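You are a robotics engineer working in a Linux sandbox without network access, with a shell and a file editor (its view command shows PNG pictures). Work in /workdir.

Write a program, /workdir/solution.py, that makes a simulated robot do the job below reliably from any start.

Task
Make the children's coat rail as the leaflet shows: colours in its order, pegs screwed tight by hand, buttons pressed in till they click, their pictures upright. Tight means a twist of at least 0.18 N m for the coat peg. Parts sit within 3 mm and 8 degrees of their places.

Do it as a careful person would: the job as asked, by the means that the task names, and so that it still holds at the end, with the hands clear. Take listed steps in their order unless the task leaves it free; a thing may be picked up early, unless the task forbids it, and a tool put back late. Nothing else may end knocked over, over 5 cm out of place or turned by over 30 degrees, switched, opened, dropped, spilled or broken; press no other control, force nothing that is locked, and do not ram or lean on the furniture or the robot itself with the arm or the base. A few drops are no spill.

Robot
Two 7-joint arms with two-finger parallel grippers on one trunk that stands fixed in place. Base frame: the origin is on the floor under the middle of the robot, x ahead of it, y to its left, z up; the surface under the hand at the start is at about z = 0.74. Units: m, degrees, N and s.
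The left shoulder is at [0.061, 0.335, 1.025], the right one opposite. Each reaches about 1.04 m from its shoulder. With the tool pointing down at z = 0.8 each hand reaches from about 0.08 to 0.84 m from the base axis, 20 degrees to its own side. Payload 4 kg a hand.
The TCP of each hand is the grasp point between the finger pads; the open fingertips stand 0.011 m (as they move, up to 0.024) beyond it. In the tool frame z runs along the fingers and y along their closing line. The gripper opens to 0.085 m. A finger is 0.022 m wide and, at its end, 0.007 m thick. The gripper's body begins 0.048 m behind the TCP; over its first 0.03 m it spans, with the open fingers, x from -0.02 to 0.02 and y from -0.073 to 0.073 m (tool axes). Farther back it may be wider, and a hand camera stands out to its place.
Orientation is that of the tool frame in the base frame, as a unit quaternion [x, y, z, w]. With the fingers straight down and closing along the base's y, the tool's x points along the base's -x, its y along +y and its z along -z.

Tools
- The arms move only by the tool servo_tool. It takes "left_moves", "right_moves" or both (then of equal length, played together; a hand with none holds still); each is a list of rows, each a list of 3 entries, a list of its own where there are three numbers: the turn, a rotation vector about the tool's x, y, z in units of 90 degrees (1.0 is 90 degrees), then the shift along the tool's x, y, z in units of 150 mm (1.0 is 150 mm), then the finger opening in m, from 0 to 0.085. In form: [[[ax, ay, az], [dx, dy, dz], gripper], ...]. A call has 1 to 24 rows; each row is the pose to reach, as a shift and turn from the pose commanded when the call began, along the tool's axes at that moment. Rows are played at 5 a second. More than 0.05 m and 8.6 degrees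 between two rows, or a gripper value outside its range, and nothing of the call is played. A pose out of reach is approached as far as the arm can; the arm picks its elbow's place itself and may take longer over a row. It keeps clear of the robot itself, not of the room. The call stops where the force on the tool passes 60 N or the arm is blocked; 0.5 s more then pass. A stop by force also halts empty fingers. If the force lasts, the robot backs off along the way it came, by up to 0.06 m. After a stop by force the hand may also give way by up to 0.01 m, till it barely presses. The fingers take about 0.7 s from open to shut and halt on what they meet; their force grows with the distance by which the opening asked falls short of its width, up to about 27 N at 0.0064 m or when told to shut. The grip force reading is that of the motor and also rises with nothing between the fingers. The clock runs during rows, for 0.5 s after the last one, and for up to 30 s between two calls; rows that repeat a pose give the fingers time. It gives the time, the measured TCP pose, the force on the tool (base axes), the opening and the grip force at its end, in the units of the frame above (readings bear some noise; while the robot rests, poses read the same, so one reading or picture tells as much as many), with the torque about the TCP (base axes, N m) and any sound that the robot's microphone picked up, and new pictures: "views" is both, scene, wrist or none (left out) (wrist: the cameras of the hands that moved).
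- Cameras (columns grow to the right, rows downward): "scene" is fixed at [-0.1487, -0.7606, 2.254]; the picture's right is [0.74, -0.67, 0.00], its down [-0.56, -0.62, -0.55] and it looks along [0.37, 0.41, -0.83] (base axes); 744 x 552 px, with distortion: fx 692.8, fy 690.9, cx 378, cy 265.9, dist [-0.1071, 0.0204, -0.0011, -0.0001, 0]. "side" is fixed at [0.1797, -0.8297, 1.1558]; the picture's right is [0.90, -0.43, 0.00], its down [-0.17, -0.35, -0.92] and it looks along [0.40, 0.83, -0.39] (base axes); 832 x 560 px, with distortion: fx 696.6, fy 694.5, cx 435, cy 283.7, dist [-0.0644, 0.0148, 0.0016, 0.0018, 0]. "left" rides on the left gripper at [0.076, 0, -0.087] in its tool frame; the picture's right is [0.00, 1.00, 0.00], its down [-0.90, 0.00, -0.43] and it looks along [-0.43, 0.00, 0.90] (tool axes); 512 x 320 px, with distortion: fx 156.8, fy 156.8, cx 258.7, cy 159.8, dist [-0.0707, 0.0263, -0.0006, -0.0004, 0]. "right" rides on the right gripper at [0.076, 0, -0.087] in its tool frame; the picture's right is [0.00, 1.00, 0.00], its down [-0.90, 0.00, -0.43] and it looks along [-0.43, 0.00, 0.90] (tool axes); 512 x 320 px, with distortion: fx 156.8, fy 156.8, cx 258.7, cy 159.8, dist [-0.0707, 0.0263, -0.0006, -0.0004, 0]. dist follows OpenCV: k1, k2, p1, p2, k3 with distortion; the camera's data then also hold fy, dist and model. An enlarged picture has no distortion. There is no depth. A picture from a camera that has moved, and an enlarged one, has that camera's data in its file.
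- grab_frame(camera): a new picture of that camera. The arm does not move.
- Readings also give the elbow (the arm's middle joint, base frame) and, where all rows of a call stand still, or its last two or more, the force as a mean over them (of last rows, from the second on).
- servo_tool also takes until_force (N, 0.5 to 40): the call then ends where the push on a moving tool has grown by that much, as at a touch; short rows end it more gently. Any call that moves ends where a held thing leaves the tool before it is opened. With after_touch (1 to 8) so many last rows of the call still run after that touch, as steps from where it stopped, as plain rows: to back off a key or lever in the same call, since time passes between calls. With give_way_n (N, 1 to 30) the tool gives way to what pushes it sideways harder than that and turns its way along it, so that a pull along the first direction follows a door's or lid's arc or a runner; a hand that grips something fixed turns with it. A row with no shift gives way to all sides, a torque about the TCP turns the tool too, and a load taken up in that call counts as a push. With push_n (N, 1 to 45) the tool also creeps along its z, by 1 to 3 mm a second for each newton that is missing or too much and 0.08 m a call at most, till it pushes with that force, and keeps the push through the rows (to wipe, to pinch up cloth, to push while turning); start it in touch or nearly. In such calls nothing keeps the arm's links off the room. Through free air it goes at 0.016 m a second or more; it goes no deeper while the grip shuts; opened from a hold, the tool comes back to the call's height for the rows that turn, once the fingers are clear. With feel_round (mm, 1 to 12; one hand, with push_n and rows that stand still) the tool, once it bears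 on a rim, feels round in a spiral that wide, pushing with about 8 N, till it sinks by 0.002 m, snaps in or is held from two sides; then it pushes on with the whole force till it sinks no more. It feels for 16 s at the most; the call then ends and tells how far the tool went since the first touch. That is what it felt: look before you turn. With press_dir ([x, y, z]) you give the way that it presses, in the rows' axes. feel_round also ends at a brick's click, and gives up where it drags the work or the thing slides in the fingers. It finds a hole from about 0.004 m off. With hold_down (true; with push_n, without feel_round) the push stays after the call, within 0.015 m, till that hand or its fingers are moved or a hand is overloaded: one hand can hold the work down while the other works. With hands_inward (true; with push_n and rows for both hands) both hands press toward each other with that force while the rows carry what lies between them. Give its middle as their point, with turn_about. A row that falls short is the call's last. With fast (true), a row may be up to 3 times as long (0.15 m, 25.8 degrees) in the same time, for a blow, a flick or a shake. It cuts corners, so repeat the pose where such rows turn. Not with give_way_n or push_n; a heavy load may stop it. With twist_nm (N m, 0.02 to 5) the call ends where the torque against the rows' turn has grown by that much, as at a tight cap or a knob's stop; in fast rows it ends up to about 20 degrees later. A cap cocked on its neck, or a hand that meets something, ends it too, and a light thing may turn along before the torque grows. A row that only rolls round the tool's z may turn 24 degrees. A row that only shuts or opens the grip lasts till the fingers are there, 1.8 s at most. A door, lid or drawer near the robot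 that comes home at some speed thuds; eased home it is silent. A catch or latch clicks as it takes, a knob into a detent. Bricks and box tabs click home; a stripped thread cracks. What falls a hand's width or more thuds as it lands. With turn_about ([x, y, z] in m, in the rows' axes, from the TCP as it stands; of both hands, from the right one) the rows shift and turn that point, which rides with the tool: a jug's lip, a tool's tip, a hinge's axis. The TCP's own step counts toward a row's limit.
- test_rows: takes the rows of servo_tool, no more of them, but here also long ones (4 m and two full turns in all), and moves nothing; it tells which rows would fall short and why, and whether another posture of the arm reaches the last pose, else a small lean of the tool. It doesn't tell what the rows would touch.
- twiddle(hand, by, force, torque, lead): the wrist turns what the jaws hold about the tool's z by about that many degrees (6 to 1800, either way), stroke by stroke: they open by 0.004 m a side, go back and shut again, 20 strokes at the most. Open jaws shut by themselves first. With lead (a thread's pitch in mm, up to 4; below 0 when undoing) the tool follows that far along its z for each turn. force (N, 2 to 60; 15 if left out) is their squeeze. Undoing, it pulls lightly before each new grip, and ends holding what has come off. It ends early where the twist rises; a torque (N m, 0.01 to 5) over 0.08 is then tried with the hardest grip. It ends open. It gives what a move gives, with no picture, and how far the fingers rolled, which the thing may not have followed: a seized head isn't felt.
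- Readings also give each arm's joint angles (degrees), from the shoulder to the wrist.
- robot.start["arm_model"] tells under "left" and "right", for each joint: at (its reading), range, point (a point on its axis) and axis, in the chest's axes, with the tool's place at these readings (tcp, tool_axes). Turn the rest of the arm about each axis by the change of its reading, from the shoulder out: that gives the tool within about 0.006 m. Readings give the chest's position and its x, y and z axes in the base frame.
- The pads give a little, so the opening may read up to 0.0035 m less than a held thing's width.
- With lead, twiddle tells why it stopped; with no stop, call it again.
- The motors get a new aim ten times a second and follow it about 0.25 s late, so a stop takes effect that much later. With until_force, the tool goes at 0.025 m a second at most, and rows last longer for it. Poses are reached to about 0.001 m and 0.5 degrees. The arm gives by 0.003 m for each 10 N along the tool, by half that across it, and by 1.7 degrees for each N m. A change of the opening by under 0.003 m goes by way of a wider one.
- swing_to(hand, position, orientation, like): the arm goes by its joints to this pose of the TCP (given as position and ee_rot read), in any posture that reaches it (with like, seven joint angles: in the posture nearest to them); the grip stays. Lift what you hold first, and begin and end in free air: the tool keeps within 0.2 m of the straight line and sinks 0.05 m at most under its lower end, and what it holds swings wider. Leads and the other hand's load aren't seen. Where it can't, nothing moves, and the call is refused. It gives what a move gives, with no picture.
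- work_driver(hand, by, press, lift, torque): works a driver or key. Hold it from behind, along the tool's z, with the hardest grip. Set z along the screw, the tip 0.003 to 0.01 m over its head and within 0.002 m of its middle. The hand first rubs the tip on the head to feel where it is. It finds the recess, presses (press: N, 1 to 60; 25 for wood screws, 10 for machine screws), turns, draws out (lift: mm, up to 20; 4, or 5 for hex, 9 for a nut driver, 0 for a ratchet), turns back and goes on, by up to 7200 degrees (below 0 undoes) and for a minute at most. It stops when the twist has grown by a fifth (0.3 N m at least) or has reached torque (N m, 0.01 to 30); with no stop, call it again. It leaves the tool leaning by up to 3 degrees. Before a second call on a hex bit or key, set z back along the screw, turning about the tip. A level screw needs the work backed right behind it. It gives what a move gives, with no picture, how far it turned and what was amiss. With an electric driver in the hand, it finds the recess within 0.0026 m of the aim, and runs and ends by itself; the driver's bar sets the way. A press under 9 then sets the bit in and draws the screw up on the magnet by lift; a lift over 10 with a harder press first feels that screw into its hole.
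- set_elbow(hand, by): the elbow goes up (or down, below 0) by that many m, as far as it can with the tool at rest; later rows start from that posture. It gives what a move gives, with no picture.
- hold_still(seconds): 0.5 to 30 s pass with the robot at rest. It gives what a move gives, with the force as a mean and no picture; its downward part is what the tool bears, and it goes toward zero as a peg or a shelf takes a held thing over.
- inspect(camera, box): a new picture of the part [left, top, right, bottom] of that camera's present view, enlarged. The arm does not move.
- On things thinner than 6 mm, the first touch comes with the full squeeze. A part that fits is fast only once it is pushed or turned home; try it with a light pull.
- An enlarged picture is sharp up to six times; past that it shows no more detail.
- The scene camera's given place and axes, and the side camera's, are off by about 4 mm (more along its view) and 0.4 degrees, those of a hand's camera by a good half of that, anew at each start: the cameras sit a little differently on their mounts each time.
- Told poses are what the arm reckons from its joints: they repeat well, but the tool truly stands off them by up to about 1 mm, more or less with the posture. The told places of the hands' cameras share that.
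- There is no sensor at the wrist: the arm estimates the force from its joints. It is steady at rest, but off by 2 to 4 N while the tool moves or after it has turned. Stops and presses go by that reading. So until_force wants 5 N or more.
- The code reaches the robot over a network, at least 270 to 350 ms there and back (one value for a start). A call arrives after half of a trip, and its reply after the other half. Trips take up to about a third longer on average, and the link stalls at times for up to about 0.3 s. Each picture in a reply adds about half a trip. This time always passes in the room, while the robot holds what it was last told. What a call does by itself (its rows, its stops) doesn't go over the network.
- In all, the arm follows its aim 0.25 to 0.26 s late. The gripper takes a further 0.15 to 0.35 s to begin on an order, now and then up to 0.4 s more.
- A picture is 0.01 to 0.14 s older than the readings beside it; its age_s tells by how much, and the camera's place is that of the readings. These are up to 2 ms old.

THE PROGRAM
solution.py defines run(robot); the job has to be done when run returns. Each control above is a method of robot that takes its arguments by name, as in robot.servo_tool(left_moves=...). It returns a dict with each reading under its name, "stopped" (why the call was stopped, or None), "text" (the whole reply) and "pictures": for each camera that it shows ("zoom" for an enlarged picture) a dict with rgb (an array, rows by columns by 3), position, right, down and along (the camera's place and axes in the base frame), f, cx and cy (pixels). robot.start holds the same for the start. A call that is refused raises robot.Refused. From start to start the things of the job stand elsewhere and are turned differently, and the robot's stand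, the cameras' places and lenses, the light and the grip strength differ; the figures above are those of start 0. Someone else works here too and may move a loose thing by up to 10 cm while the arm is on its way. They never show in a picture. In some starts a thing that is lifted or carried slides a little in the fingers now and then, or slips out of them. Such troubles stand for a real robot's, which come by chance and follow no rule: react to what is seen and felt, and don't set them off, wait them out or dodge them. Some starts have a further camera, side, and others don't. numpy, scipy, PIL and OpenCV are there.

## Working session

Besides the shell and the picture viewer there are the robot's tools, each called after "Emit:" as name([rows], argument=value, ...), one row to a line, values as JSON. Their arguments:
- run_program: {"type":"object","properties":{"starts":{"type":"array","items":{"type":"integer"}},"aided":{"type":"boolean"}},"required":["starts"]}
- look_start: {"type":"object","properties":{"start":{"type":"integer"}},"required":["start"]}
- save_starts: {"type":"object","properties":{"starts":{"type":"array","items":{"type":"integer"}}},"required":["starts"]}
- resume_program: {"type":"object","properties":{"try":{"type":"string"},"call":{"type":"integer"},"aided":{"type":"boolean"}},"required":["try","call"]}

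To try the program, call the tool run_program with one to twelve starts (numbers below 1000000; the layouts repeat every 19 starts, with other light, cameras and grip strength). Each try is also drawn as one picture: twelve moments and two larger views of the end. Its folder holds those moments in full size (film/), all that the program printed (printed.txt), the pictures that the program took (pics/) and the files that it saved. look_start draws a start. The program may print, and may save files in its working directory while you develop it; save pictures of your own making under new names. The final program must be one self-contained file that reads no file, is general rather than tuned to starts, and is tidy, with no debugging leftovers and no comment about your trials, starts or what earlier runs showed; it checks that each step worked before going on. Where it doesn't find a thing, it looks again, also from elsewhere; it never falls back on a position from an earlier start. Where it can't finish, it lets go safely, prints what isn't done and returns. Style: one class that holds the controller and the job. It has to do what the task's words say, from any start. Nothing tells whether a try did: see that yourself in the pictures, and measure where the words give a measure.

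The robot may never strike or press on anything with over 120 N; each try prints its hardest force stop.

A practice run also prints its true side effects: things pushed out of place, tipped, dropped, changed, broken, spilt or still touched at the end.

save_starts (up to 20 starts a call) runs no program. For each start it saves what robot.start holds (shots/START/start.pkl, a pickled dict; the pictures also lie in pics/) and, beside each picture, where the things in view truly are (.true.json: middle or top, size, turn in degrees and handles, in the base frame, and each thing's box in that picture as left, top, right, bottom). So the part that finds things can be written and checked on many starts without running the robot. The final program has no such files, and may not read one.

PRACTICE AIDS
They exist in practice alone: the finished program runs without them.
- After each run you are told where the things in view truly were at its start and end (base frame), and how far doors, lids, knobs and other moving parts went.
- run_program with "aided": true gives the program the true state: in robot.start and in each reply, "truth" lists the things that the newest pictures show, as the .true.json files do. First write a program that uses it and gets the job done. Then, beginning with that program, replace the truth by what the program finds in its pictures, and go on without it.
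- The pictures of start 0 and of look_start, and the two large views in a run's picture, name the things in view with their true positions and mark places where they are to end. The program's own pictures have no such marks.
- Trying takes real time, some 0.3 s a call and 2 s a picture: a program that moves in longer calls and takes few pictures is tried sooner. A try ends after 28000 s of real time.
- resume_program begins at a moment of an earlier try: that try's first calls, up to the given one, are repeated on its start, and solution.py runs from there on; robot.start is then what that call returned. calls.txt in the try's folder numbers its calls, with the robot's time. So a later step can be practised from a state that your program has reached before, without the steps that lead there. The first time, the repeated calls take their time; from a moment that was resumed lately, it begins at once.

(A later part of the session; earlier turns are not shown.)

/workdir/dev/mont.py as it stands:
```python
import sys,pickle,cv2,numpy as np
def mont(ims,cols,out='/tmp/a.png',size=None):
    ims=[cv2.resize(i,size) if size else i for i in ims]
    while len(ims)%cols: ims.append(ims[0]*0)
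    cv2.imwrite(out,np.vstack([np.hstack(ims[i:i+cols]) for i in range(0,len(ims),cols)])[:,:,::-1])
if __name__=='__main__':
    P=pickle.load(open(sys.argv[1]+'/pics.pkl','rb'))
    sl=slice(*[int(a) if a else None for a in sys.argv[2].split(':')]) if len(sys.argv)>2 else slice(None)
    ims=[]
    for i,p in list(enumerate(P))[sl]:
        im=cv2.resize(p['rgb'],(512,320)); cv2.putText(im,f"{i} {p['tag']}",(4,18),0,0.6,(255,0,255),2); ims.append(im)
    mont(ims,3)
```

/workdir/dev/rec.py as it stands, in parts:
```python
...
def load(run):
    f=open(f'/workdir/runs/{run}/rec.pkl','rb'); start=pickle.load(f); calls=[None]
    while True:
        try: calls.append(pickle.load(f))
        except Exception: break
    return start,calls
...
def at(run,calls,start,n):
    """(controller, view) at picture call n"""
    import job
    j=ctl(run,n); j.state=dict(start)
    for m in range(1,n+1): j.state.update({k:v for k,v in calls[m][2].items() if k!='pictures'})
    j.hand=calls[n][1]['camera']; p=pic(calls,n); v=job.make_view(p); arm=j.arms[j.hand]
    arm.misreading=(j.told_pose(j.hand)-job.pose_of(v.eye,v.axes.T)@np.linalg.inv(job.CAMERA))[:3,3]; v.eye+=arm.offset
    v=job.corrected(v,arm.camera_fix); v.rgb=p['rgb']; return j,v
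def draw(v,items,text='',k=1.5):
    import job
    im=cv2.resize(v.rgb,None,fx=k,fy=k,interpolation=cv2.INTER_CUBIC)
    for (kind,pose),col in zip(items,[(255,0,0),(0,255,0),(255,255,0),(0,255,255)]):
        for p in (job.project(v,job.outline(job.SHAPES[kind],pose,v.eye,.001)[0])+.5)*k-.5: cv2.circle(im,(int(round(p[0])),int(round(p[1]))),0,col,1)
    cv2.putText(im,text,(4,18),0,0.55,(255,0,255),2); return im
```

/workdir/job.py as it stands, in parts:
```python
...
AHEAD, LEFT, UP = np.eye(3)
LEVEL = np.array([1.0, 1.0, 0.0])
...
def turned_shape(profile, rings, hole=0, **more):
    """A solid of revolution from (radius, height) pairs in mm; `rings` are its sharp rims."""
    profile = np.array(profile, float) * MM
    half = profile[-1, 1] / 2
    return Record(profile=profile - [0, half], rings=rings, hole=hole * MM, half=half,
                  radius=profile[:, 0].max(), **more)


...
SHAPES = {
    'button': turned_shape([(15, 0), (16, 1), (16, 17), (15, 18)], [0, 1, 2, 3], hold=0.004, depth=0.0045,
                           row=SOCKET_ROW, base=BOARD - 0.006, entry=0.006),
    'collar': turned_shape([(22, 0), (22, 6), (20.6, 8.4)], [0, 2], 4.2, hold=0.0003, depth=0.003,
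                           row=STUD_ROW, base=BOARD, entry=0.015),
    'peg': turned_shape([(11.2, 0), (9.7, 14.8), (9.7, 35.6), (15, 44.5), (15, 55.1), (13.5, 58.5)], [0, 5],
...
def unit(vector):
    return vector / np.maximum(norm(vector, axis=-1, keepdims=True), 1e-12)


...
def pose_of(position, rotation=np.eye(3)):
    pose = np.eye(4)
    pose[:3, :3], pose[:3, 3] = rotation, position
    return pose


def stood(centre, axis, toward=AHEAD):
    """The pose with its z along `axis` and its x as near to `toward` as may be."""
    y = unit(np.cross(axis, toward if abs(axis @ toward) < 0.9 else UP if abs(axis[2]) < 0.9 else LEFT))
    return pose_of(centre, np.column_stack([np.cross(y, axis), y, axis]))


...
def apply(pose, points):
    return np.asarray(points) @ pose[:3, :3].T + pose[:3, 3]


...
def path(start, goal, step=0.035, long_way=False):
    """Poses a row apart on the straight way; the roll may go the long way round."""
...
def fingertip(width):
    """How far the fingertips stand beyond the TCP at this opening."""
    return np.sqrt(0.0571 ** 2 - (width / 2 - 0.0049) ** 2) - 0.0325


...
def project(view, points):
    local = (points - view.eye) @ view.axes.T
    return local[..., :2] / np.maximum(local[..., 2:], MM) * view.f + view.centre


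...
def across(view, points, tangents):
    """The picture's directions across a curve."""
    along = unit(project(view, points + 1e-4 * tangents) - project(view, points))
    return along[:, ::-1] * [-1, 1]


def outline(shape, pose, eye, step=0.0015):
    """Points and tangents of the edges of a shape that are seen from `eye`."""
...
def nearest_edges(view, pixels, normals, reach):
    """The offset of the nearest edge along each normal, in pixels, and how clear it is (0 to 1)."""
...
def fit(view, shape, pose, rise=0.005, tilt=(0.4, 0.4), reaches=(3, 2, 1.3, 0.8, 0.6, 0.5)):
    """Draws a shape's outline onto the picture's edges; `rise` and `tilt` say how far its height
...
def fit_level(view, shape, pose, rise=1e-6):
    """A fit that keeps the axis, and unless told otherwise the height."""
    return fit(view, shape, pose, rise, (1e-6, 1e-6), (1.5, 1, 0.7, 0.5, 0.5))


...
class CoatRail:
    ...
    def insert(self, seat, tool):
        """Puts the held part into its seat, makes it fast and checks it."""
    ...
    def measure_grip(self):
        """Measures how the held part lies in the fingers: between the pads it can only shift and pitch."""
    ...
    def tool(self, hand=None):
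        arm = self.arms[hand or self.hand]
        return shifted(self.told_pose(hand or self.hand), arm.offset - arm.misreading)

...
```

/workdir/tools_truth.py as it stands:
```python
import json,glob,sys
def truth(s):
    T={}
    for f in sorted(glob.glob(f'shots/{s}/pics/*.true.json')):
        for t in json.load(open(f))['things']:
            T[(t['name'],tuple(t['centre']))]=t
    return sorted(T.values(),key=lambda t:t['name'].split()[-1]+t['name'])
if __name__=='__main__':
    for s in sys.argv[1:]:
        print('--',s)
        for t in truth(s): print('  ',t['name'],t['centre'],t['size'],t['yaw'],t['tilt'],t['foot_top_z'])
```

```bash
cd /workdir/runs && grep -v '  fit \|examine_dowel\|^      \[\| search \| study ' 011_start4/log.txt | cut -c1-250 | awk '/MOUNT collar 4/{f=1} /MOUNT peg 1/{f=0} f' | sed 's/\[purple collar/[pc/g' | head -80; for r in 011_start0 011_start4 011_start16; do awk '/MOUNT peg 0/{f=1} f' $r/log.txt | grep measure_grip | awk '{print $7,$8,$9,$10}' | tr '\n' ' '; echo; done
```

```text
 401   553.5 === MOUNT collar 4
 403   556.6 examine left (collar) purple [0.4518 0.2458 0.7532] [pc <[452.8 246.  751.8] z[-0.37 -0.01  0.93] b5.7>] -> [pc <[452.8 246.  751.8] z[-0.37 -0.01  0.93] b5.7>] cpu0.3
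 403   556.6 plan_pick left [pc <[452.8 246.  751.8] z[-0.37 -0.01  0.93] b5.7>] <[ 541.6 -195.9  770.2] z[0. 0. 1.] b-0.1> -> {hand=left tool=<[444.5 245.8 772.4] z[ 0.07 -0.08 -0.99] b-164.7> direct=False cost=12.0378} cpu5.7
 407   564.7 examine left (collar) purple [0.4528 0.246  0.7518] [pc <[451.9 245.6 752.6] z[-0.39  0.04  0.92] b5.8>] -> [pc <[451.9 245.6 752.6] z[-0.39  0.04  0.92] b5.8>] cpu0.3
 409   568.3 examine left (collar) purple [0.4519 0.2456 0.7526] [pc <[451.8 245.9 752.6] z[-0.37  0.01  0.93] b5.7>] -> [pc <[451.8 245.9 752.6] z[-0.37  0.01  0.93] b5.7>] cpu0.3
 409   568.3 close_in left [pc <[451.8 245.9 752.6] z[-0.37  0.01  0.93] b5.7>] {hand=left tool=<[444.5 245.8 772.4] z[ 0.07 -0.08 -0.99] b-164.7> direct=False cost=12.0378} -> True cpu0.9
 410   571.6 approach left <[441.3 248.4 799. ] z[ 0.08 -0.09 -0.99] b-164.9> <[443.3 246.  773.1] z[ 0.08 -0.09 -0.99] b-164.9> -> False <[442.5 245.6 773.6] z[ 0.08 -0.09 -0.99] b-164.6> (-1.8000,-1.1000,1.2000) cpu0.0
 412   573.7    * servo_tool e tool; the commanded pose is now the measured one None None [ -7.  35. -21. 122.  23.  21. 134.] [0.4405 0.2513 0.784 ] 0.0000
 412   575.1 mount RAISED it has slipped out of the fingers
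 417   580.4 examine left (button,collar) purple [0.4522 0.2406 0.756 ] -> [pc <[452.4 242.3 752.1] z[-0.37  0.01  0.93] b7.6>?] cpu0.4
 418   580.4 recover left -> None cpu21.5
 418   580.4 === MOUNT collar 4
 420   602.3 examine left (collar) purple [0.4524 0.2423 0.7521] [pc <[452.8 242.7 751.9] z[-0.37 -0.    0.93] b7.6>] -> [pc <[452.8 242.7 751.9] z[-0.37 -0.    0.93] b7.6>] cpu0.2
 420   602.3 plan_pick left [pc <[452.8 242.7 751.9] z[-0.37 -0.    0.93] b7.6>] <[ 541.6 -195.9  770.2] z[0. 0. 1.] b-0.1> -> {hand=left tool=<[442.4 241.9 771.5] z[ 0.18 -0.05 -0.98] b-164.7> direct=False cost=11.9860} cpu8.3
 423   612.7 examine left (collar) purple [0.4528 0.2427 0.7519] [pc <[452.2 242.2 752.8] z[-0.37  0.02  0.93] b7.6>] -> [pc <[452.2 242.2 752.8] z[-0.37  0.02  0.93] b7.6>] cpu0.3
 425   615.8 examine left (collar) purple [0.4522 0.2422 0.7528] [pc <[452.2 242.3 751.9] z[-0.36  0.01  0.93] b7.5>] -> [pc <[452.2 242.3 751.9] z[-0.36  0.01  0.93] b7.5>] cpu0.3
 425   615.8 close_in left [pc <[452.2 242.3 751.9] z[-0.36  0.01  0.93] b7.5>] {hand=left tool=<[442.4 241.9 771.5] z[ 0.18 -0.05 -0.98] b-164.7> direct=False cost=11.9860} -> True cpu0.9
 426   619.2 approach left <[437.6 243.7 797.2] z[ 0.17 -0.07 -0.98] b-164.9> <[441.9 241.9 771.6] z[ 0.17 -0.07 -0.98] b-164.9> -> False <[441.9 241.4 772.1] z[ 0.17 -0.07 -0.98] b-165.0> (1.0000,-0.7000,0.9000) cpu0.0
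 429   622.9 measure_grip left -> None <[-7.3 -0.1 21.1] z[ 0.21  0.   -0.98] b-171.5> cpu0.1
 433   629.1 measure_grip left -> None <[-7.3 -0.  21. ] z[ 0.21  0.   -0.98] b-171.5> cpu0.0
 434   633.1 approach left <[389.4  -1.5 764.4] z[-0.14 -0.15 -0.98] b-135.0> -> False <[389.4  -2.3 767.4] z[-0.14 -0.15 -0.98] b-135.0> (-1.6000,0.2000,6.3000) cpu0.0
 436   637.0 set_down left -> None cpu0.2
 437   637.0    * set_elbow  None None [ 22.  37. -22.  99.   2.  47.  93.] [0.386  0.0036 0.8481] 0.0535
 437   638.3 plan_pick left [pc <[391.4  -0.3 745.4] z[-0. -0.  1.] b36.8>] <[ 541.6 -195.9  770.2] z[0. 0. 1.] b-0.1> -> {hand=right tool=<[391.4  -0.3 764.7] z[ 0.  0. -1.] b135.0> direct=True cost=0.0422} cpu0.5
 442   645.4 examine right (collar) purple [ 0.3914 -0.0003  0.7454] [pc <[390.8  -0.2 744.2] z[-0.  0.  1.] b36.8>] -> [pc <[390.8  -0.2 744.2] z[-0.  0.  1.] b36.8>] cpu0.1
 444   648.9 examine right (collar) purple [ 0.3908 -0.0002  0.7442] [pc <[390.6  -0.2 744.2] z[-0.  0.  1.] b36.8>] -> [pc <[390.6  -0.2 744.2] z[-0.  0.  1.] b36.8>] cpu0.1
 444   648.9 close_in right [pc <[390.6  -0.2 744.2] z[-0.  0.  1.] b36.8>] {hand=right tool=<[391.4  -0.3 764.7] z[ 0.  0. -1.] b135.0> direct=True cost=0.0422} -> True cpu0.5
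 445   652.0 approach right <[390.6  -0.2 789.5] z[ 0. -0. -1.] b135.0> <[390.6  -0.2 763.5] z[ 0. -0. -1.] b135.0> -> False <[390.7   0.1 763.4] z[ 0.    0.01 -1.  ] b135.1> (-0.6000,2.1000,0.5000) cpu0.0
 448   655.9 measure_grip right -> None <[-0.1  0.2 18.8] z[ 0.  0. -1.] b97.9> cpu0.1
 452   662.2 measure_seat right collar <[ 541.6 -195.9  770.2] z[0. 0. 1.] b-0.1> -> <[ 543.  -196.   770.2] z[0. 0. 1.] b-0.1> cpu0.0
 453   662.2 measure_grip right -> None <[-0.2  0.1 19.2] z[-0.  0. -1.] b97.9> cpu0.0
 455   665.8 measure_grip right -> None <[-0.3  0.1 19.3] z[ 0.  0. -1.] b97.9> cpu0.1
 455   665.8 line_up right [pc <[390.6  -0.2 744.2] z[-0.  0.  1.] b36.8>] <[ 543.  -196.   770.2] z[0. 0. 1.] b-0.1> <[ 541.5 -196.1  789. ] z[-0.  0. -1.] b150.0> -> <[ 542.6 -195.9  789.5] z[-0.  0. -1.] b150.0> <[ 543.  -197.   809.5] 
 456   669.7 approach right <[ 542.6 -195.9  807.5] z[-0.  0. -1.] b150.0> <[ 542.6 -195.9  786.5] z[-0.  0. -1.] b150.0> -> False <[ 542.8 -196.1  789.8] z[-0. -0. -1.] b150.1> (-2.8000,-0.3000,6.2000) cpu0.0
 456   669.7 press_home right [pc <[390.6  -0.2 744.2] z[-0.  0.  1.] b36.8>] <[ 542.6 -195.9  789.5] z[-0.  0. -1.] b150.0> -> True <[ 542.8 -196.1  789.8] z[-0. -0. -1.] b150.1>  cpu0.0
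 459   673.7 check_seated right [pc <[ 543.  -196.2  770.2] z[-0.  0.  1.] b-0.1>] <[ 543.  -196.   770.2] z[0. 0. 1.] b-0.1> -> None cpu0.1
 459   673.7 mount right collar 4 -> None cpu11.3
 459   673.7 === MOUNT peg 0
 460   673.7    * set_elbow  None None [  2.  40. -23.  91.  19.  52. 119.] [ 0.5403 -0.1905  0.8457] 0.0535
 460   675.5 plan_pick right [None peg <[738.9 248.8 779.2] z[-0.  0.  1.] b-0.0>] <[542.4 156.  803.2] z[0. 0. 1.] b-0.1> -> {hand=left tool=<[738.9 248.8 815.9] z[ 0. -0. -1.] b-165.0> direct=True cost=1.2100} cpu0.3
 464   682.2 examine left (peg) None [0.7389 0.2488 0.7792] [None peg <[739.2 248.5 779.2] z[-0.  0.  1.] b-0.0>] -> [None peg <[739.2 248.5 779.2] z[-0.  0.  1.] b-0.0>] cpu0.1
 466   685.4 examine left (peg) None [0.7392 0.2485 0.7792] [None peg <[739.1 248.7 779.2] z[-0.  0.  1.] b-0.0>] -> [None peg <[739.1 248.7 779.2] z[-0.  0.  1.] b-0.0>] cpu0.1
 466   685.4 close_in left [None peg <[739.1 248.7 779.2] z[-0.  0.  1.] b-0.0>] {hand=left tool=<[738.9 248.8 815.9] z[ 0. -0. -1.] b-165.0> direct=True cost=1.2100} -> True cpu0.5
 467   688.3 approach left <[739.1 248.7 841.9] z[ 0. -0. -1.] b-165.0> <[739.1 248.7 815.9] z[ 0. -0. -1.] b-165.0> -> False <[739.2 249.  815.8] z[-0.    0.01 -1.  ] b-165.1> (-0.9000,1.0000,-1.0000) cpu0.0
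 470   692.0 measure_grip left -> None <[-1.6  0.1 39.1] z[ 0.  0. -1.] b-165.1> cpu0.1
 474   699.0 measure_grip left -> None <[-1.5  0.2 39. ] z[ 0.  0. -1.] b-165.1> cpu0.1
 475   703.1 approach left <[389.3  -1.1 806.2] z[ 0.  0. -1.] b-134.9> -> False <[389.3  -1.6 806.7] z[-0.  0. -1.] b-134.8> (1.9000,0.6000,1.8000) cpu0.0
 477   706.3 set_down left -> None cpu0.2
 477   706.3 plan_pick left [None peg <[390.2  -0.3 767.7] z[ 0. -0.  1.] b30.2>] <[542.4 156.  803.2] z[0. 0. 1.] b-0.1> -> {hand=left tool=<[390.3  -0.4 804.4] z[-0.  0. -1.] b-135.0> direct=True cost=0.0372} cpu0.4
 481   707.9 examine left (peg) None [ 0.3902 -0.0003  0.7677] [None peg <[390.1  -1.4 769.2] z[-0. -0.  1.] b30.2>] -> [None peg <[390.1  -1.4 769.2] z[-0. -0.  1.] b30.2>] cpu0.1
 483   711.3 examine left (peg) None [ 0.3901 -0.0014  0.7692] [None peg <[390.1  -1.6 769.2] z[ 0. -0.  1.] b30.2>] -> [None peg <[390.1  -1.6 769.2] z[ 0. -0.  1.] b30.2>] cpu0.1
 483   711.3 close_in left [None peg <[390.1  -1.6 769.2] z[ 0. -0.  1.] b30.2>] {hand=left tool=<[390.3  -0.4 804.4] z[-0.  0. -1.] b-135.0> direct=True cost=0.0372} -> True cpu0.5
 484   714.2 approach left <[390.1  -1.6 831.9] z[-0.  0. -1.] b-135.0> <[390.1  -1.6 805.9] z[-0.  0. -1.] b-135.0> -> False <[390.5  -1.6 805.8] z[-0.   -0.01 -1.  ] b-134.8> (-1.1000,0.5000,-1.0000) cpu0.0
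 487   717.9 measure_grip left -> None <[-0.6  0.1 38.6] z[ 0. -0. -1.] b-165.1> cpu0.1
 491   723.4 measure_seat left peg <[542.4 156.  803.2] z[0. 0. 1.] b-0.1> -> <[542.5 155.8 803.2] z[0. 0. 1.] b-0.1> cpu0.0
 492   723.4 measure_grip left -> None <[-0.6  0.1 38.6] z[ 0. -0. -1.] b-165.1> cpu0.1
 494   726.2 measure_grip left -> None <[-0.7  0.1 38.8] z[ 0.  0. -1.] b-165.1> cpu0.1
 494   726.2 line_up left [None peg <[390.1  -1.6 769.2] z[ 0. -0.  1.] b30.2>] <[542.5 155.8 803.2] z[0. 0. 1.] b-0.1> <[542.1 155.6 841.8] z[ 0.  0. -1.] b-135.0> -> <[542.1 155.2 842. ] z[-0. -0. -1.] b-135.0> <[542.3 155.8 851.9] z[ 0.  0. -1.] b
 495   726.2    * servo_tool es on the row's line, as far along as the tool got None None [ 13.  40. -10.  90.   8.  52. 109.] [0.5391 0.1606 0.8447] 0.0297
 495   729.2 approach left <[542.1 155.2 852. ] z[-0. -0. -1.] b-135.0> <[542.1 155.2 839. ] z[-0. -0. -1.] b-135.0> -> True <[542.  155.4 845.3] z[-0.01 -0.   -1.  ] b-135.0> (0.4000,0.2000,1.3000) cpu0.0
 495   729.2 press_home left [None peg <[390.1  -1.6 769.2] z[ 0. -0.  1.] b30.2>] <[542.1 155.2 842. ] z[-0. -0. -1.] b-135.0> -> True <[542.  155.4 845.3] z[-0.01 -0.   -1.  ] b-135.0>  cpu0.0
 496   729.2    * twiddle  None 810.0000 [ -9.  51. -52.  89.  45.  63. 171.] [0.5394 0.1605 0.8431] 0.0446
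 497   790.8    * twiddle he twist at the wrist rose to the torque asked for None 630.0000 [  8.  41. -19.  89.  17.  53.  52.] [0.5393 0.1606 0.8418] 0.0446
 497   857.3 screw left -> True cpu0.2
 500   860.7 check_seated left [None peg <[542.2 155.3 803.2] z[ 0. -0.  1.] b-0.1>] <[542.5 155.8 803.2] z[0. 0. 1.] b-0.1> -> None cpu0.1
 500   860.7 mount left peg 0 -> None cpu2.8
<[-1.6 -0.1 38.5] z[ <[-1.2 -0.1 38.1] z[ <[-1. -0. 38.8] z[ <[-1. 0. 38.9] z[ <[-1.1 0. 39. ] <[-0.6 0. 38.3] z[ <[-1.2 -0.1 39.2] z[ <[-1.1 -0. 39.1] z[ <[-1.1 0.4 38.1] z[ <[-1.2 0.4 38.3] z[ <[-1.3 0.4 38.4] z[ <[ 3.3 0.4 38.4] <[ 3.3 0.3 38.2] <[-0.9 0.4 38.6] z[ <[-1.1 0.4 38.9] z[ <[-0.8 0.4 38.6] z[-0. <[-1.1 0.3 37.9] z[ <[-1.4 0.3 38.4] z[ <[-1.5 0.4 38.4] z[ 
<[-1.6 0.1 39.1] z[ <[-1.5 0.2 39. ] <[-0.6 0.1 38.6] z[ <[-0.6 0.1 38.6] z[ <[-0.7 0.1 38.8] z[ <[ 3.8 0.1 39.7] <[ 4.1 0.2 39.2] <[-0.9 0.1 41.8] z[ <[-1. 0.1 42. ] <[-0.9 0.1 41.9] z[ <[-0.8 0.2 38.4] z[ <[-1. 0.1 38.7] z[ <[-1. 0.2 38.6] z[ <[ 2.7 0.1 39.5] <[ 2.9 0.1 39. <[-1. 0.2 38. ] <[-1. 0.1 38.1] z[ <[-0.9 0.2 37.9] z[ <[-0.7 0.1 38.8] z[ <[-0.9 0.2 39. ] <[-0.9 0.2 39. ] 
<[ 2.3 0.1 38.8] <[ 2.5 0. 38.5] <[-0.6 0.1 38.7] z[ <[-0.7 0.1 38.7] z[ <[-0.7 0.1 38.8] z[ <[-18.6 0. 24.6] z[ <[-18.5 0. 24.5] z[ <[-1.2 0.1 38.5] z[ <[-1.4 0. 38.8] z[ <[-1.5 0.1 38.8] z[ <[-0.6 0.2 38.3] z[ <[-1.1 0.3 39. ] <[-0.9 0.2 38.8] z[ <[ 3.2 0.2 38.7] <[ 3.3 0.2 38.1] <[-1.2 0.2 39.3] z[ <[-1.2 0.3 39.5] z[ <[-1. 0.2 39.1] z[-0. <[-1.4 0.2 38.6] z[ <[-1.6 0.2 38.9] z[ <[-1.6 0.2 38.8] z[ <[-0.6 0.1 38.6] z[ <[-0.8 0.1 38.9] z[ <[-0.8 0. 38.9] z[-0. 
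```

```bash
cd /workdir && cat dev/t_grip.py; timeout 500 python3 dev/t_grip.py 011_start4 011_start0 2>&1 | tail -70
```

```text
import sys,re; sys.path.insert(0,'dev')
from rec import *; from job import *; import job
bf=job.best_fits; last=[0]
def f(*a,**k):
    r=bf(*a,**k); last[0]=r[0]; return r
job.best_fits=f
for run in sys.argv[1:]:
    s,c=load(run); kind=None; line=''
    for l in open(f'runs/{run}/log.txt'):
        if '=== MOUNT' in l: kind=l.split()[4]; grip=None; print(line) if line else 0; line=''
        if 'set_down' in l: grip=None; print(line); line=''
        if ' measure_grip ' in l and 'RAISED' not in l:
            n=int(l.split()[0]); j,v=at(run,c,s,n); sh=SHAPES[kind]
            if grip is None: grip=stood(np.array([0,0,fingertip(2*sh.radius)-sh.depth+sh.hold]),-UP)
            j.held=Record(kind=kind,grip=grip); j.close_up=lambda *a: v; j.measure_grip(); grip=j.held.grip
            raw=np.degrees(np.arcsin((inv(j.tool())@last[0].pose)[0,2]))
            line+=f"{n}{kind[0]} {last[0].score:.2f} {(grip[:3,3]*1000).round(1)} p{raw:.1f} b{bearing(grip[:3,0]):.0f} | "
    print(line)
140b 0.76 [-0.8  0.2 23.5] p-1.4 b-9 | 144b 0.82 [-0.7  0.1 23.3] p-1.3 b-9 | 
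157b 0.86 [-0.1  0.1 22.8] p0.5 b170 | 162b 0.83 [ 0.   0.1 22.5] p0.3 b170 | 164b 0.87 [ 0.4  0.1 22. ] p0.0 b170 | 171b 0.84 [ 0.2  0.1 19.9] p-0.3 b169 | 173b 0.86 [ 0.5  0.1 19.3] p-0.5 b169 | 180b 0.85 [ 0.3  0.1 19.7] p-0.3 b169 | 182b 0.85 [ 0.5  0.1 19.4] p-0.5 b169 | 188b 0.83 [ 0.2  0.1 19.8] p0.1 b169 | 
200b 0.86 [-0.4  0.1 23.6] p1.0 b-176 | 205b 0.88 [-0.4  0.1 23.7] p0.4 b-176 | 207b 0.88 [ 0.1  0.  23. ] p0.1 b-176 | 
223b 0.86 [ 0.5  0.2 22.4] p0.8 b131 | 228b 0.86 [ 0.3  0.2 22.6] p0.8 b131 | 230b 0.87 [ 0.3  0.2 22.9] p-0.1 b130 | 232b 0.87 [ 0.3  0.2 22.8] p-0.0 b130 | 
247b 0.84 [ 0.5  0.1 23. ] p0.4 b124 | 252b 0.86 [ 0.6  0.1 22.6] p0.8 b125 | 254b 0.85 [ 0.6  0.2 22.9] p0.0 b125 | 
268b 0.85 [-0.2  0.1 23.8] p-0.1 b87 | 273b 0.84 [-0.2  0.2 23.6] p0.3 b87 | 275b 0.85 [ 0.1  0.1 23.2] p-0.1 b87 | 
288b 0.89 [ 0.5  0.2 22.4] p0.8 b152 | 293b 0.87 [ 0.3  0.1 22.8] p0.4 b152 | 295b 0.85 [ 0.6  0.1 22.5] p0.1 b152 | 
310c 0.81 [ 0.1  0.1 18.5] p0.6 b-0 | 315c 0.80 [-0.2  0.1 19. ] p0.3 b-0 | 317c 0.81 [-0.4  0.1 19.3] p0.6 b-0 | 
330c 0.85 [ 0.3  0.2 18.1] p0.7 b-0 | 335c 0.78 [-0.1  0.1 18.7] p0.5 b-0 | 337c 0.81 [ 0.9  0.1 18.7] p1.7 b-0 | 
350c 0.57 [-0.3  0.1 18.4] p-1.4 b-0 | 355c 0.56 [-0.5  0.2 17.9] p-1.3 b0 | 357c 0.56 [-0.9  0.2 19.2] p-2.6 b0 | 359c 0.58 [-0.6  0.2 18.5] p-2.0 b-0 | 361c 0.56 [-0.8  0.2 18.8] p-1.1 b-0 | 
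374c 0.87 [ 7.4  0.1 20.5] p-12.2 b-0 | 378c 0.90 [ 7.2  0.1 20.8] p-11.9 b-0 | 
390c 0.90 [ 0.2  0.1 19.1] p0.5 b-0 | 395c 0.88 [ 0.1  0.  19.3] p0.0 b0 | 397c 0.88 [ 0.2  0.  19.2] p0.3 b0 | 
429c 0.82 [-7.3 -0.1 21. ] p11.9 b-0 | 433c 0.84 [-7.3 -0.  21. ] p12.1 b-0 | 
448c 0.89 [-0.1  0.2 18.8] p0.8 b-0 | 453c 0.82 [-0.2  0.1 19.2] p-0.1 b0 | 455c 0.84 [-0.3  0.1 19.3] p0.3 b-0 | 
470p 0.74 [-1.6  0.1 39.1] p0.3 b0 | 474p 0.73 [-1.5  0.2 39. ] p0.3 b-0 | 
487p 0.76 [-0.6  0.1 38.6] p0.8 b-0 | 492p 0.79 [-0.6  0.1 38.6] p0.8 b-0 | 494p 0.77 [-0.7  0.1 38.8] p0.6 b-0 | 
509p 0.72 [ 3.8  0.1 39.7] p-17.6 b-0 | 513p 0.67 [ 4.1  0.2 39.2] p-17.3 b-0 | 
526p 0.76 [-0.9  0.1 41.8] p0.4 b-0 | 531p 0.80 [-1.   0.1 42. ] p0.3 b-0 | 533p 0.80 [-0.9  0.1 41.9] p0.2 b-0 | 
550p 0.71 [-0.8  0.2 38.4] p0.8 b0 | 555p 0.74 [-1.   0.1 38.7] p0.8 b0 | 557p 0.70 [-1.   0.2 38.6] p0.5 b-0 | 
573p 0.66 [ 2.8  0.1 39.4] p-11.9 b0 | 577p 0.64 [ 2.9  0.1 39. ] p-11.5 b0 | 
589p 0.77 [-1.   0.2 38. ] p0.6 b-0 | 594p 0.76 [-1.   0.1 38.1] p0.5 b-0 | 596p 0.73 [-0.9  0.1 37.9] p0.3 b-0 | 
612p 0.70 [-0.7  0.1 38.8] p0.0 b-0 | 617p 0.79 [-0.9  0.2 39. ] p0.1 b-0 | 619p 0.77 [-0.9  0.2 39. ] p-0.0 b-0 | 
139b 0.81 [ 0.4  0.4 23.3] p-0.2 b-128 | 143b 0.86 [ 0.4  0.4 23.2] p0.7 b-128 | 
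156b 0.80 [-0.4 -0.  23. ] p1.0 b-39 | 161b 0.80 [-0.4 -0.2 23.2] p0.2 b-39 | 163b 0.81 [ 0.  -0.2 22.7] p-0.7 b-39 | 
179b 0.87 [ 0.   0.3 22.9] p0.9 b86 | 184b 0.87 [ 0.3  0.4 22.8] p1.0 b86 | 186b 0.89 [ 0.7  0.4 22.3] p0.0 b85 | 
201b 0.84 [ 0.4  0.4 22.6] p0.1 b124 | 206b 0.82 [ 0.6  0.3 22. ] p0.8 b125 | 208b 0.80 [ 0.6  0.3 22.3] p-0.4 b124 | 210b 0.80 [ 0.6  0.4 22.3] p-0.3 b124 | 
225b 0.88 [ 0.7  0.3 22. ] p1.0 b-156 | 231b 0.80 [ 0.3  0.3 22.5] p0.1 b-156 | 233b 0.83 [ 0.6  0.3 22.3] p-0.6 b-156 | 
253b 0.44 [ 8.4  0.2 14.7] p19.0 b-0 | 257b 0.47 [ 2.7  1.1 17.4] p20.5 b-0 | 
275b 0.55 [-2.4 -0.1 18.1] p53.0 b0 | 279b 0.57 [-2.4  0.  18.5] p-55.0 b0 | 
294b 0.86 [ 0.4  0.4 22.9] p0.5 b119 | 299b 0.82 [ 0.4  0.3 22.7] p0.1 b119 | 301b 0.82 [ 0.6  0.3 22.6] p-0.7 b119 | 
318c 0.77 [ 1.  -0.  17.7] p0.1 b0 | 323c 0.75 [ 0.2 -0.1 19. ] p-0.1 b0 | 325c 0.76 [ 0.2 -0.1 18.9] p0.6 b0 | 
338c 0.82 [ 0.4 -0.1 18.6] p0.6 b-0 | 343c 0.78 [-0.1 -0.1 19.1] p1.2 b-0 | 345c 0.77 [-0.7 -0.1 20.2] p2.1 b0 | 347c 0.78 [-0.2 -0.1 19.4] p2.0 b-0 | 349c 0.78 [-0.7 -0.  20.1] p2.2 b-0 | 
364c 0.91 [ 6.7 -0.  21.2] p-18.2 b-0 | 368c 0.82 [ 6.5  0.  21.6] p-18.0 b-0 | 
382c 0.80 [ 0.1  0.3 19.1] p0.7 b0 | 387c 0.78 [ 0.1  0.5 19.1] p-0.1 b0 | 389c 0.79 [ 0.   0.4 19.3] p0.1 b0 | 
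405c 0.82 [ 0.  -0.  18.1] p0.1 b-0 | 410c 0.83 [-0.5 -0.1 19.2] p-0.4 b-0 | 412c 0.82 [-0.6 -0.  19.4] p-0.5 b-0 | 
428c 0.82 [ 7.8 -0.1 20.5] p-12.8 b-0 | 432c 0.85 [ 7.3 -0.1 21.4] p-12.4 b-0 | 
446c 0.81 [ 0.6  0.3 18.9] p0.4 b0 | 451c 0.73 [ 0.4  0.4 19.4] p-0.8 b-0 | 453c 0.78 [ 0.3  0.3 19.4] p-0.2 b-0 | 
467p 0.68 [-1.6 -0.1 38.5] p0.5 b0 | 471p 0.67 [-1.2 -0.1 38.1] p0.8 b0 | 
484p 0.68 [-1.  -0.  38.8] p0.4 b0 | 489p 0.74 [-1.   0.  38.9] p0.5 b0 | 491p 0.72 [-1.1  0.  39. ] p0.1 b0 | 
507p 0.68 [-0.6  0.  38.3] p0.8 b0 | 512p 0.80 [-1.2 -0.1 39.2] p0.9 b0 | 514p 0.77 [-1.1 -0.  39.1] p0.5 b0 | 
531p 0.63 [-1.1  0.4 38.1] p1.1 b-0 | 536p 0.61 [-1.2  0.4 38.3] p1.2 b0 | 538p 0.65 [-1.3  0.4 38.4] p0.7 b0 | 
554p 0.65 [ 3.3  0.4 38.4] p-11.8 b-0 | 558p 0.67 [ 3.3  0.3 38.2] p-11.3 b-0 | 
570p 0.74 [-0.9  0.4 38.6] p0.3 b0 | 575p 0.71 [-1.1  0.4 38.9] p0.2 b0 | 577p 0.68 [-0.8  0.4 38.6] p-0.1 b0 | 
593p 0.65 [-1.1  0.3 37.9] p0.6 b-0 | 598p 0.77 [-1.4  0.3 38.4] p0.7 b0 | 600p 0.70 [-1.5  0.4 38.4] p0.7 b0 | 
```

```bash
cd /workdir && cat > /tmp/v.py <<'E'
import sys; sys.path.insert(0,'dev')
from rec import *; from job import *; import job
run='011_start4'; s,c=load(run)
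ims=[]
for n in (492,555,466,500):
    j,v=at(run,c,s,n)
    if n in (492,555):
        j.held=Record(kind='peg',grip=stood(np.array([0,0,fingertip(.03)-.007+.02]),-UP)); j.close_up=lambda *a: v; j.measure_grip(); pose=j.tool()@j.held.grip
    else:
        p=[.7391,.2487,.7792] if n==466 else [.5425,.1558,.8032]
        pose=fit_level(v,SHAPES['peg'],pose_of(p))[1]
    print(v.rgb.shape, c[n][2].keys() if n==492 else '')
    ims.append(draw(v,[('peg',pose)],str(n),k=1.6))
mont(ims,2)
E
python3 /tmp/v.py
```

```text
(320, 512, 3) dict_keys(['stopped', 'text', '4.19 times; it has an f, cx and cy of its own', 'truth', 'pictures'])
(320, 512, 3) 
(320, 512, 3) 
(320, 512, 3) 
```

View /tmp/a.png

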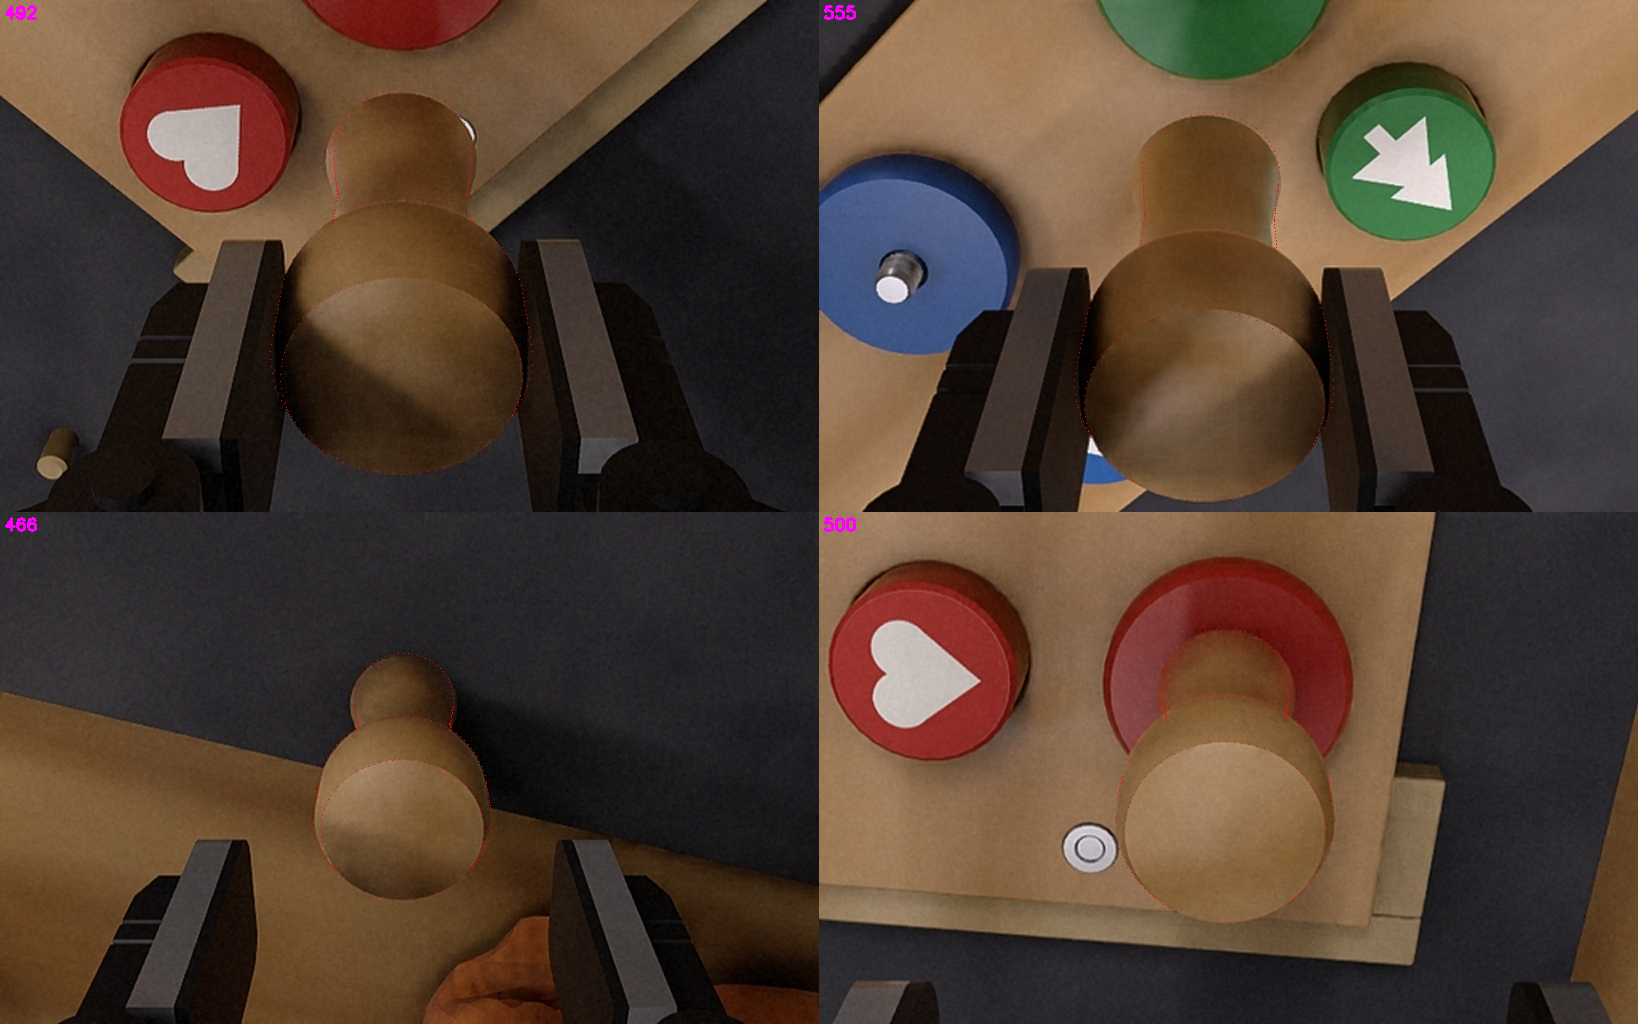

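```bash
cd /workdir && cat > dev/t_prof.py <<'E'
import sys,re; sys.path.insert(0,'dev')
from rec import *; from job import *; import job
kind=sys.argv[1]; sh=SHAPES[kind]; data=[]
for run in sys.argv[2:]:
    s,c=load(run); cur=None; zgrasp=None
    for l in open(f'runs/{run}/log.txt'):
        w=l.split()
        if '=== MOUNT' in l: cur=w[4]
        if cur!=kind or 'RAISED' in l: continue
        if (' examine ' in l and f'({kind})' in l and '-> [' in l) or ' check_seated ' in l:
            m=re.findall(r'<\[([^\]]*)\] z\[([^\]]*)\]',l); m=m[0] if 'check' in l else m[-1]
            p=np.array(m[0].split(),float)/1000; z=np.array(m[1].split(),float)
            if z[2]<.999: continue
            j,v=at(run,c,s,int(w[0])); data.append([v,pose_of(p),p[2]-sh.half,'seat' if 'check' in l else 'free']); base=p[2]-sh.half
print(len(data)); print([t for t in c[-1][2].get('truth',[]) if kind in t['name']][:1])
P0=(sh.profile+[0,sh.half])*1000
def resid(P,d,pose):
    shape=turned_shape(P,sh.rings,sh.hole*1000); v=d[0]
    pose=pose_of([*pose[:2,3],d[2]+shape.half]); pose=fit(v,shape,pose,1e-6,(1e-6,1e-6),(.7,.5))[1]; d[1]=pose
    pts,tan=outline(shape,pose,v.eye,.001); px=project(v,pts); n=across(v,pts,tan); sc=v.f/((pose[:3,3]-v.eye)@v.axes[2])
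    off,clear=nearest_edges(v,px,n,max(.0006*sc,1.5)); loc=apply(inv(pose),pts); h=(loc[:,2]+shape.half)*1000; rad=unit(loc*LEVEL)
    W=np.array([np.interp(h,P[:,1],np.eye(len(P))[k]) for k in range(len(P))])
    hole=np.hypot(*loc[:,:2].T)<.006; W[:,hole]=0
    dn=lambda m: ((project(v,pts+1e-5*m)-px)*n).sum(1)/1e-5/sc
    J=np.vstack([W*dn(rad),W*dn(UP)]); N=np.array([dn(AHEAD),dn(LEFT)])
    r=off/sc*1000; w=clear/(1+(r/.2)**2)
    A=np.linalg.solve((N*w)@N.T,(N*w)@J.T); J=J-A.T@N
    return (J*w)@J.T,(J*w)@r,(w*r*r).sum()/w.sum()
P=P0.copy()
for it in range(6):
    H=0;g=0;e=[]
    for d in data:
        a,b,c_=resid(P,d,d[1]); H=H+a; g=g+b; e.append(c_)
    pr=np.ones(2*len(P))*3.; pr[len(P)]=1e8
    dP=np.linalg.solve(H+np.diag(pr),g-pr*(P-P0).T.ravel()); P=P+dP.reshape(2,-1).T
    print(np.sqrt(np.mean(e)).round(4),P.round(2).tolist())
E
python3 dev/t_prof.py peg 011_start4 011_start0 011_start16; python3 dev/t_prof.py button 011_start4 011_start0 011_start16;  python3 dev/t_prof.py collar 011_start4 011_start0 011_start16; python3 tools_truth.py 4 | head -30
```

```text
61
[{'name': 'coat peg', 'centre': [0.54, 0.211, 0.804], 'size': [0.03, 0.03, 0.059], 'yaw': 156.0, 'tilt': 0, 'foot_top_z': [0.774, 0.833]}]
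0.1655 [[11.35, 0.0], [9.82, 14.78], [9.61, 35.32], [14.98, 43.85], [14.99, 54.5], [13.53, 57.91]]
0.1551 [[11.61, 0.0], [9.93, 14.93], [9.62, 34.93], [15.03, 43.17], [15.02, 53.83], [13.59, 57.2]]
0.1468 [[11.85, 0.0], [9.95, 14.9], [9.73, 34.79], [15.08, 42.64], [15.04, 53.28], [13.63, 56.61]]
0.1333 [[11.98, 0.0], [9.92, 14.83], [9.83, 34.85], [15.12, 42.42], [15.05, 53.02], [13.66, 56.32]]
0.1257 [[12.03, 0.0], [9.91, 14.8], [9.86, 34.91], [15.13, 42.35], [15.06, 52.92], [13.67, 56.19]]
0.1228 [[12.05, 0.0], [9.89, 14.79], [9.86, 34.97], [15.14, 42.33], [15.06, 52.88], [13.67, 56.14]]
53
[{'name': 'red heart button', 'centre': [0.592, 0.211, 0.769], 'size': [0.032, 0.032, 0.018], 'yaw': -90.0, 'tilt': 0, 'foot_top_z': [0.76, 0.778]}]
0.1535 [[15.0, 0.0], [16.03, 1.16], [16.07, 16.78], [15.14, 18.21]]
0.1375 [[15.0, -0.0], [16.06, 1.12], [16.11, 16.59], [15.22, 18.17]]
0.1331 [[15.0, -0.0], [16.07, 1.09], [16.12, 16.48], [15.26, 18.15]]
0.1337 [[15.0, 0.0], [16.08, 1.09], [16.13, 16.45], [15.29, 18.15]]
0.1345 [[15.0, -0.0], [16.09, 1.09], [16.13, 16.43], [15.3, 18.15]]
0.1348 [[15.0, 0.0], [16.09, 1.08], [16.13, 16.42], [15.31, 18.15]]
49
[{'name': 'red collar', 'centre': [0.54, 0.211, 0.77], 'size': [0.044, 0.044, 0.008], 'yaw': -38.0, 'tilt': 0, 'foot_top_z': [0.766, 0.774]}]
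0.1529 [[21.93, 0.0], [22.02, 6.0], [20.68, 8.46]]
0.1423 [[21.88, 0.0], [22.03, 6.02], [20.7, 8.55]]
0.1409 [[21.84, 0.0], [22.04, 6.05], [20.71, 8.63]]
0.141 [[21.82, 0.0], [22.04, 6.08], [20.71, 8.7]]
0.1416 [[21.79, 0.0], [22.03, 6.12], [20.7, 8.76]]
0.142 [[21.77, 0.0], [22.03, 6.15], [20.7, 8.81]]
-- 4
   peg board [0.563, -0.015, 0.765] [0.45, 0.112, 0.031] -90.0 0 [0.75, 0.781]
   blue boat button [0.718, -0.306, 0.759] [0.032, 0.032, 0.018] -27.0 0 [0.75, 0.768]
   green tree button [0.593, -0.3, 0.759] [0.032, 0.032, 0.018] -80.0 0 [0.75, 0.768]
   purple house button [0.528, -0.39, 0.759] [0.032, 0.032, 0.018] 178.0 0 [0.75, 0.768]
   red heart button [0.611, -0.413, 0.759] [0.032, 0.032, 0.018] 53.0 0 [0.75, 0.768]
   yellow mushroom button [0.538, -0.34, 0.759] [0.032, 0.032, 0.018] -161.0 0 [0.75, 0.768]
   blue collar [0.678, 0.009, 0.754] [0.044, 0.044, 0.008] -154.0 0 [0.75, 0.758]
   green collar [0.717, 0.369, 0.754] [0.044, 0.044, 0.008] 65.0 0 [0.75, 0.758]
   purple collar [0.449, 0.251, 0.751] [0.044, 0.044, 0.008] -135.0 21 [0.736, 0.766]
   red collar [0.672, 0.138, 0.754] [0.044, 0.044, 0.008] 162.0 0 [0.75, 0.758]
   yellow collar [0.643, 0.349, 0.754] [0.044, 0.044, 0.008] 114.0 0 [0.75, 0.758]
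   coat peg [0.737, 0.254, 0.779] [0.03, 0.03, 0.059] 75.0 0 [0.75, 0.809]
   coat peg [0.744, 0.083, 0.779] [0.03, 0.03, 0.059] -163.0 0 [0.75, 0.809]
   coat peg [0.658, -0.097, 0.779] [0.03, 0.03, 0.059] -31.0 0 [0.75, 0.809]
   coat peg [0.728, -0.165, 0.779] [0.03, 0.03, 0.059] -74.0 0 [0.75, 0.809]
   coat peg [0.692, -0.249, 0.779] [0.03, 0.03, 0.059] -179.0 0 [0.75, 0.809]
```

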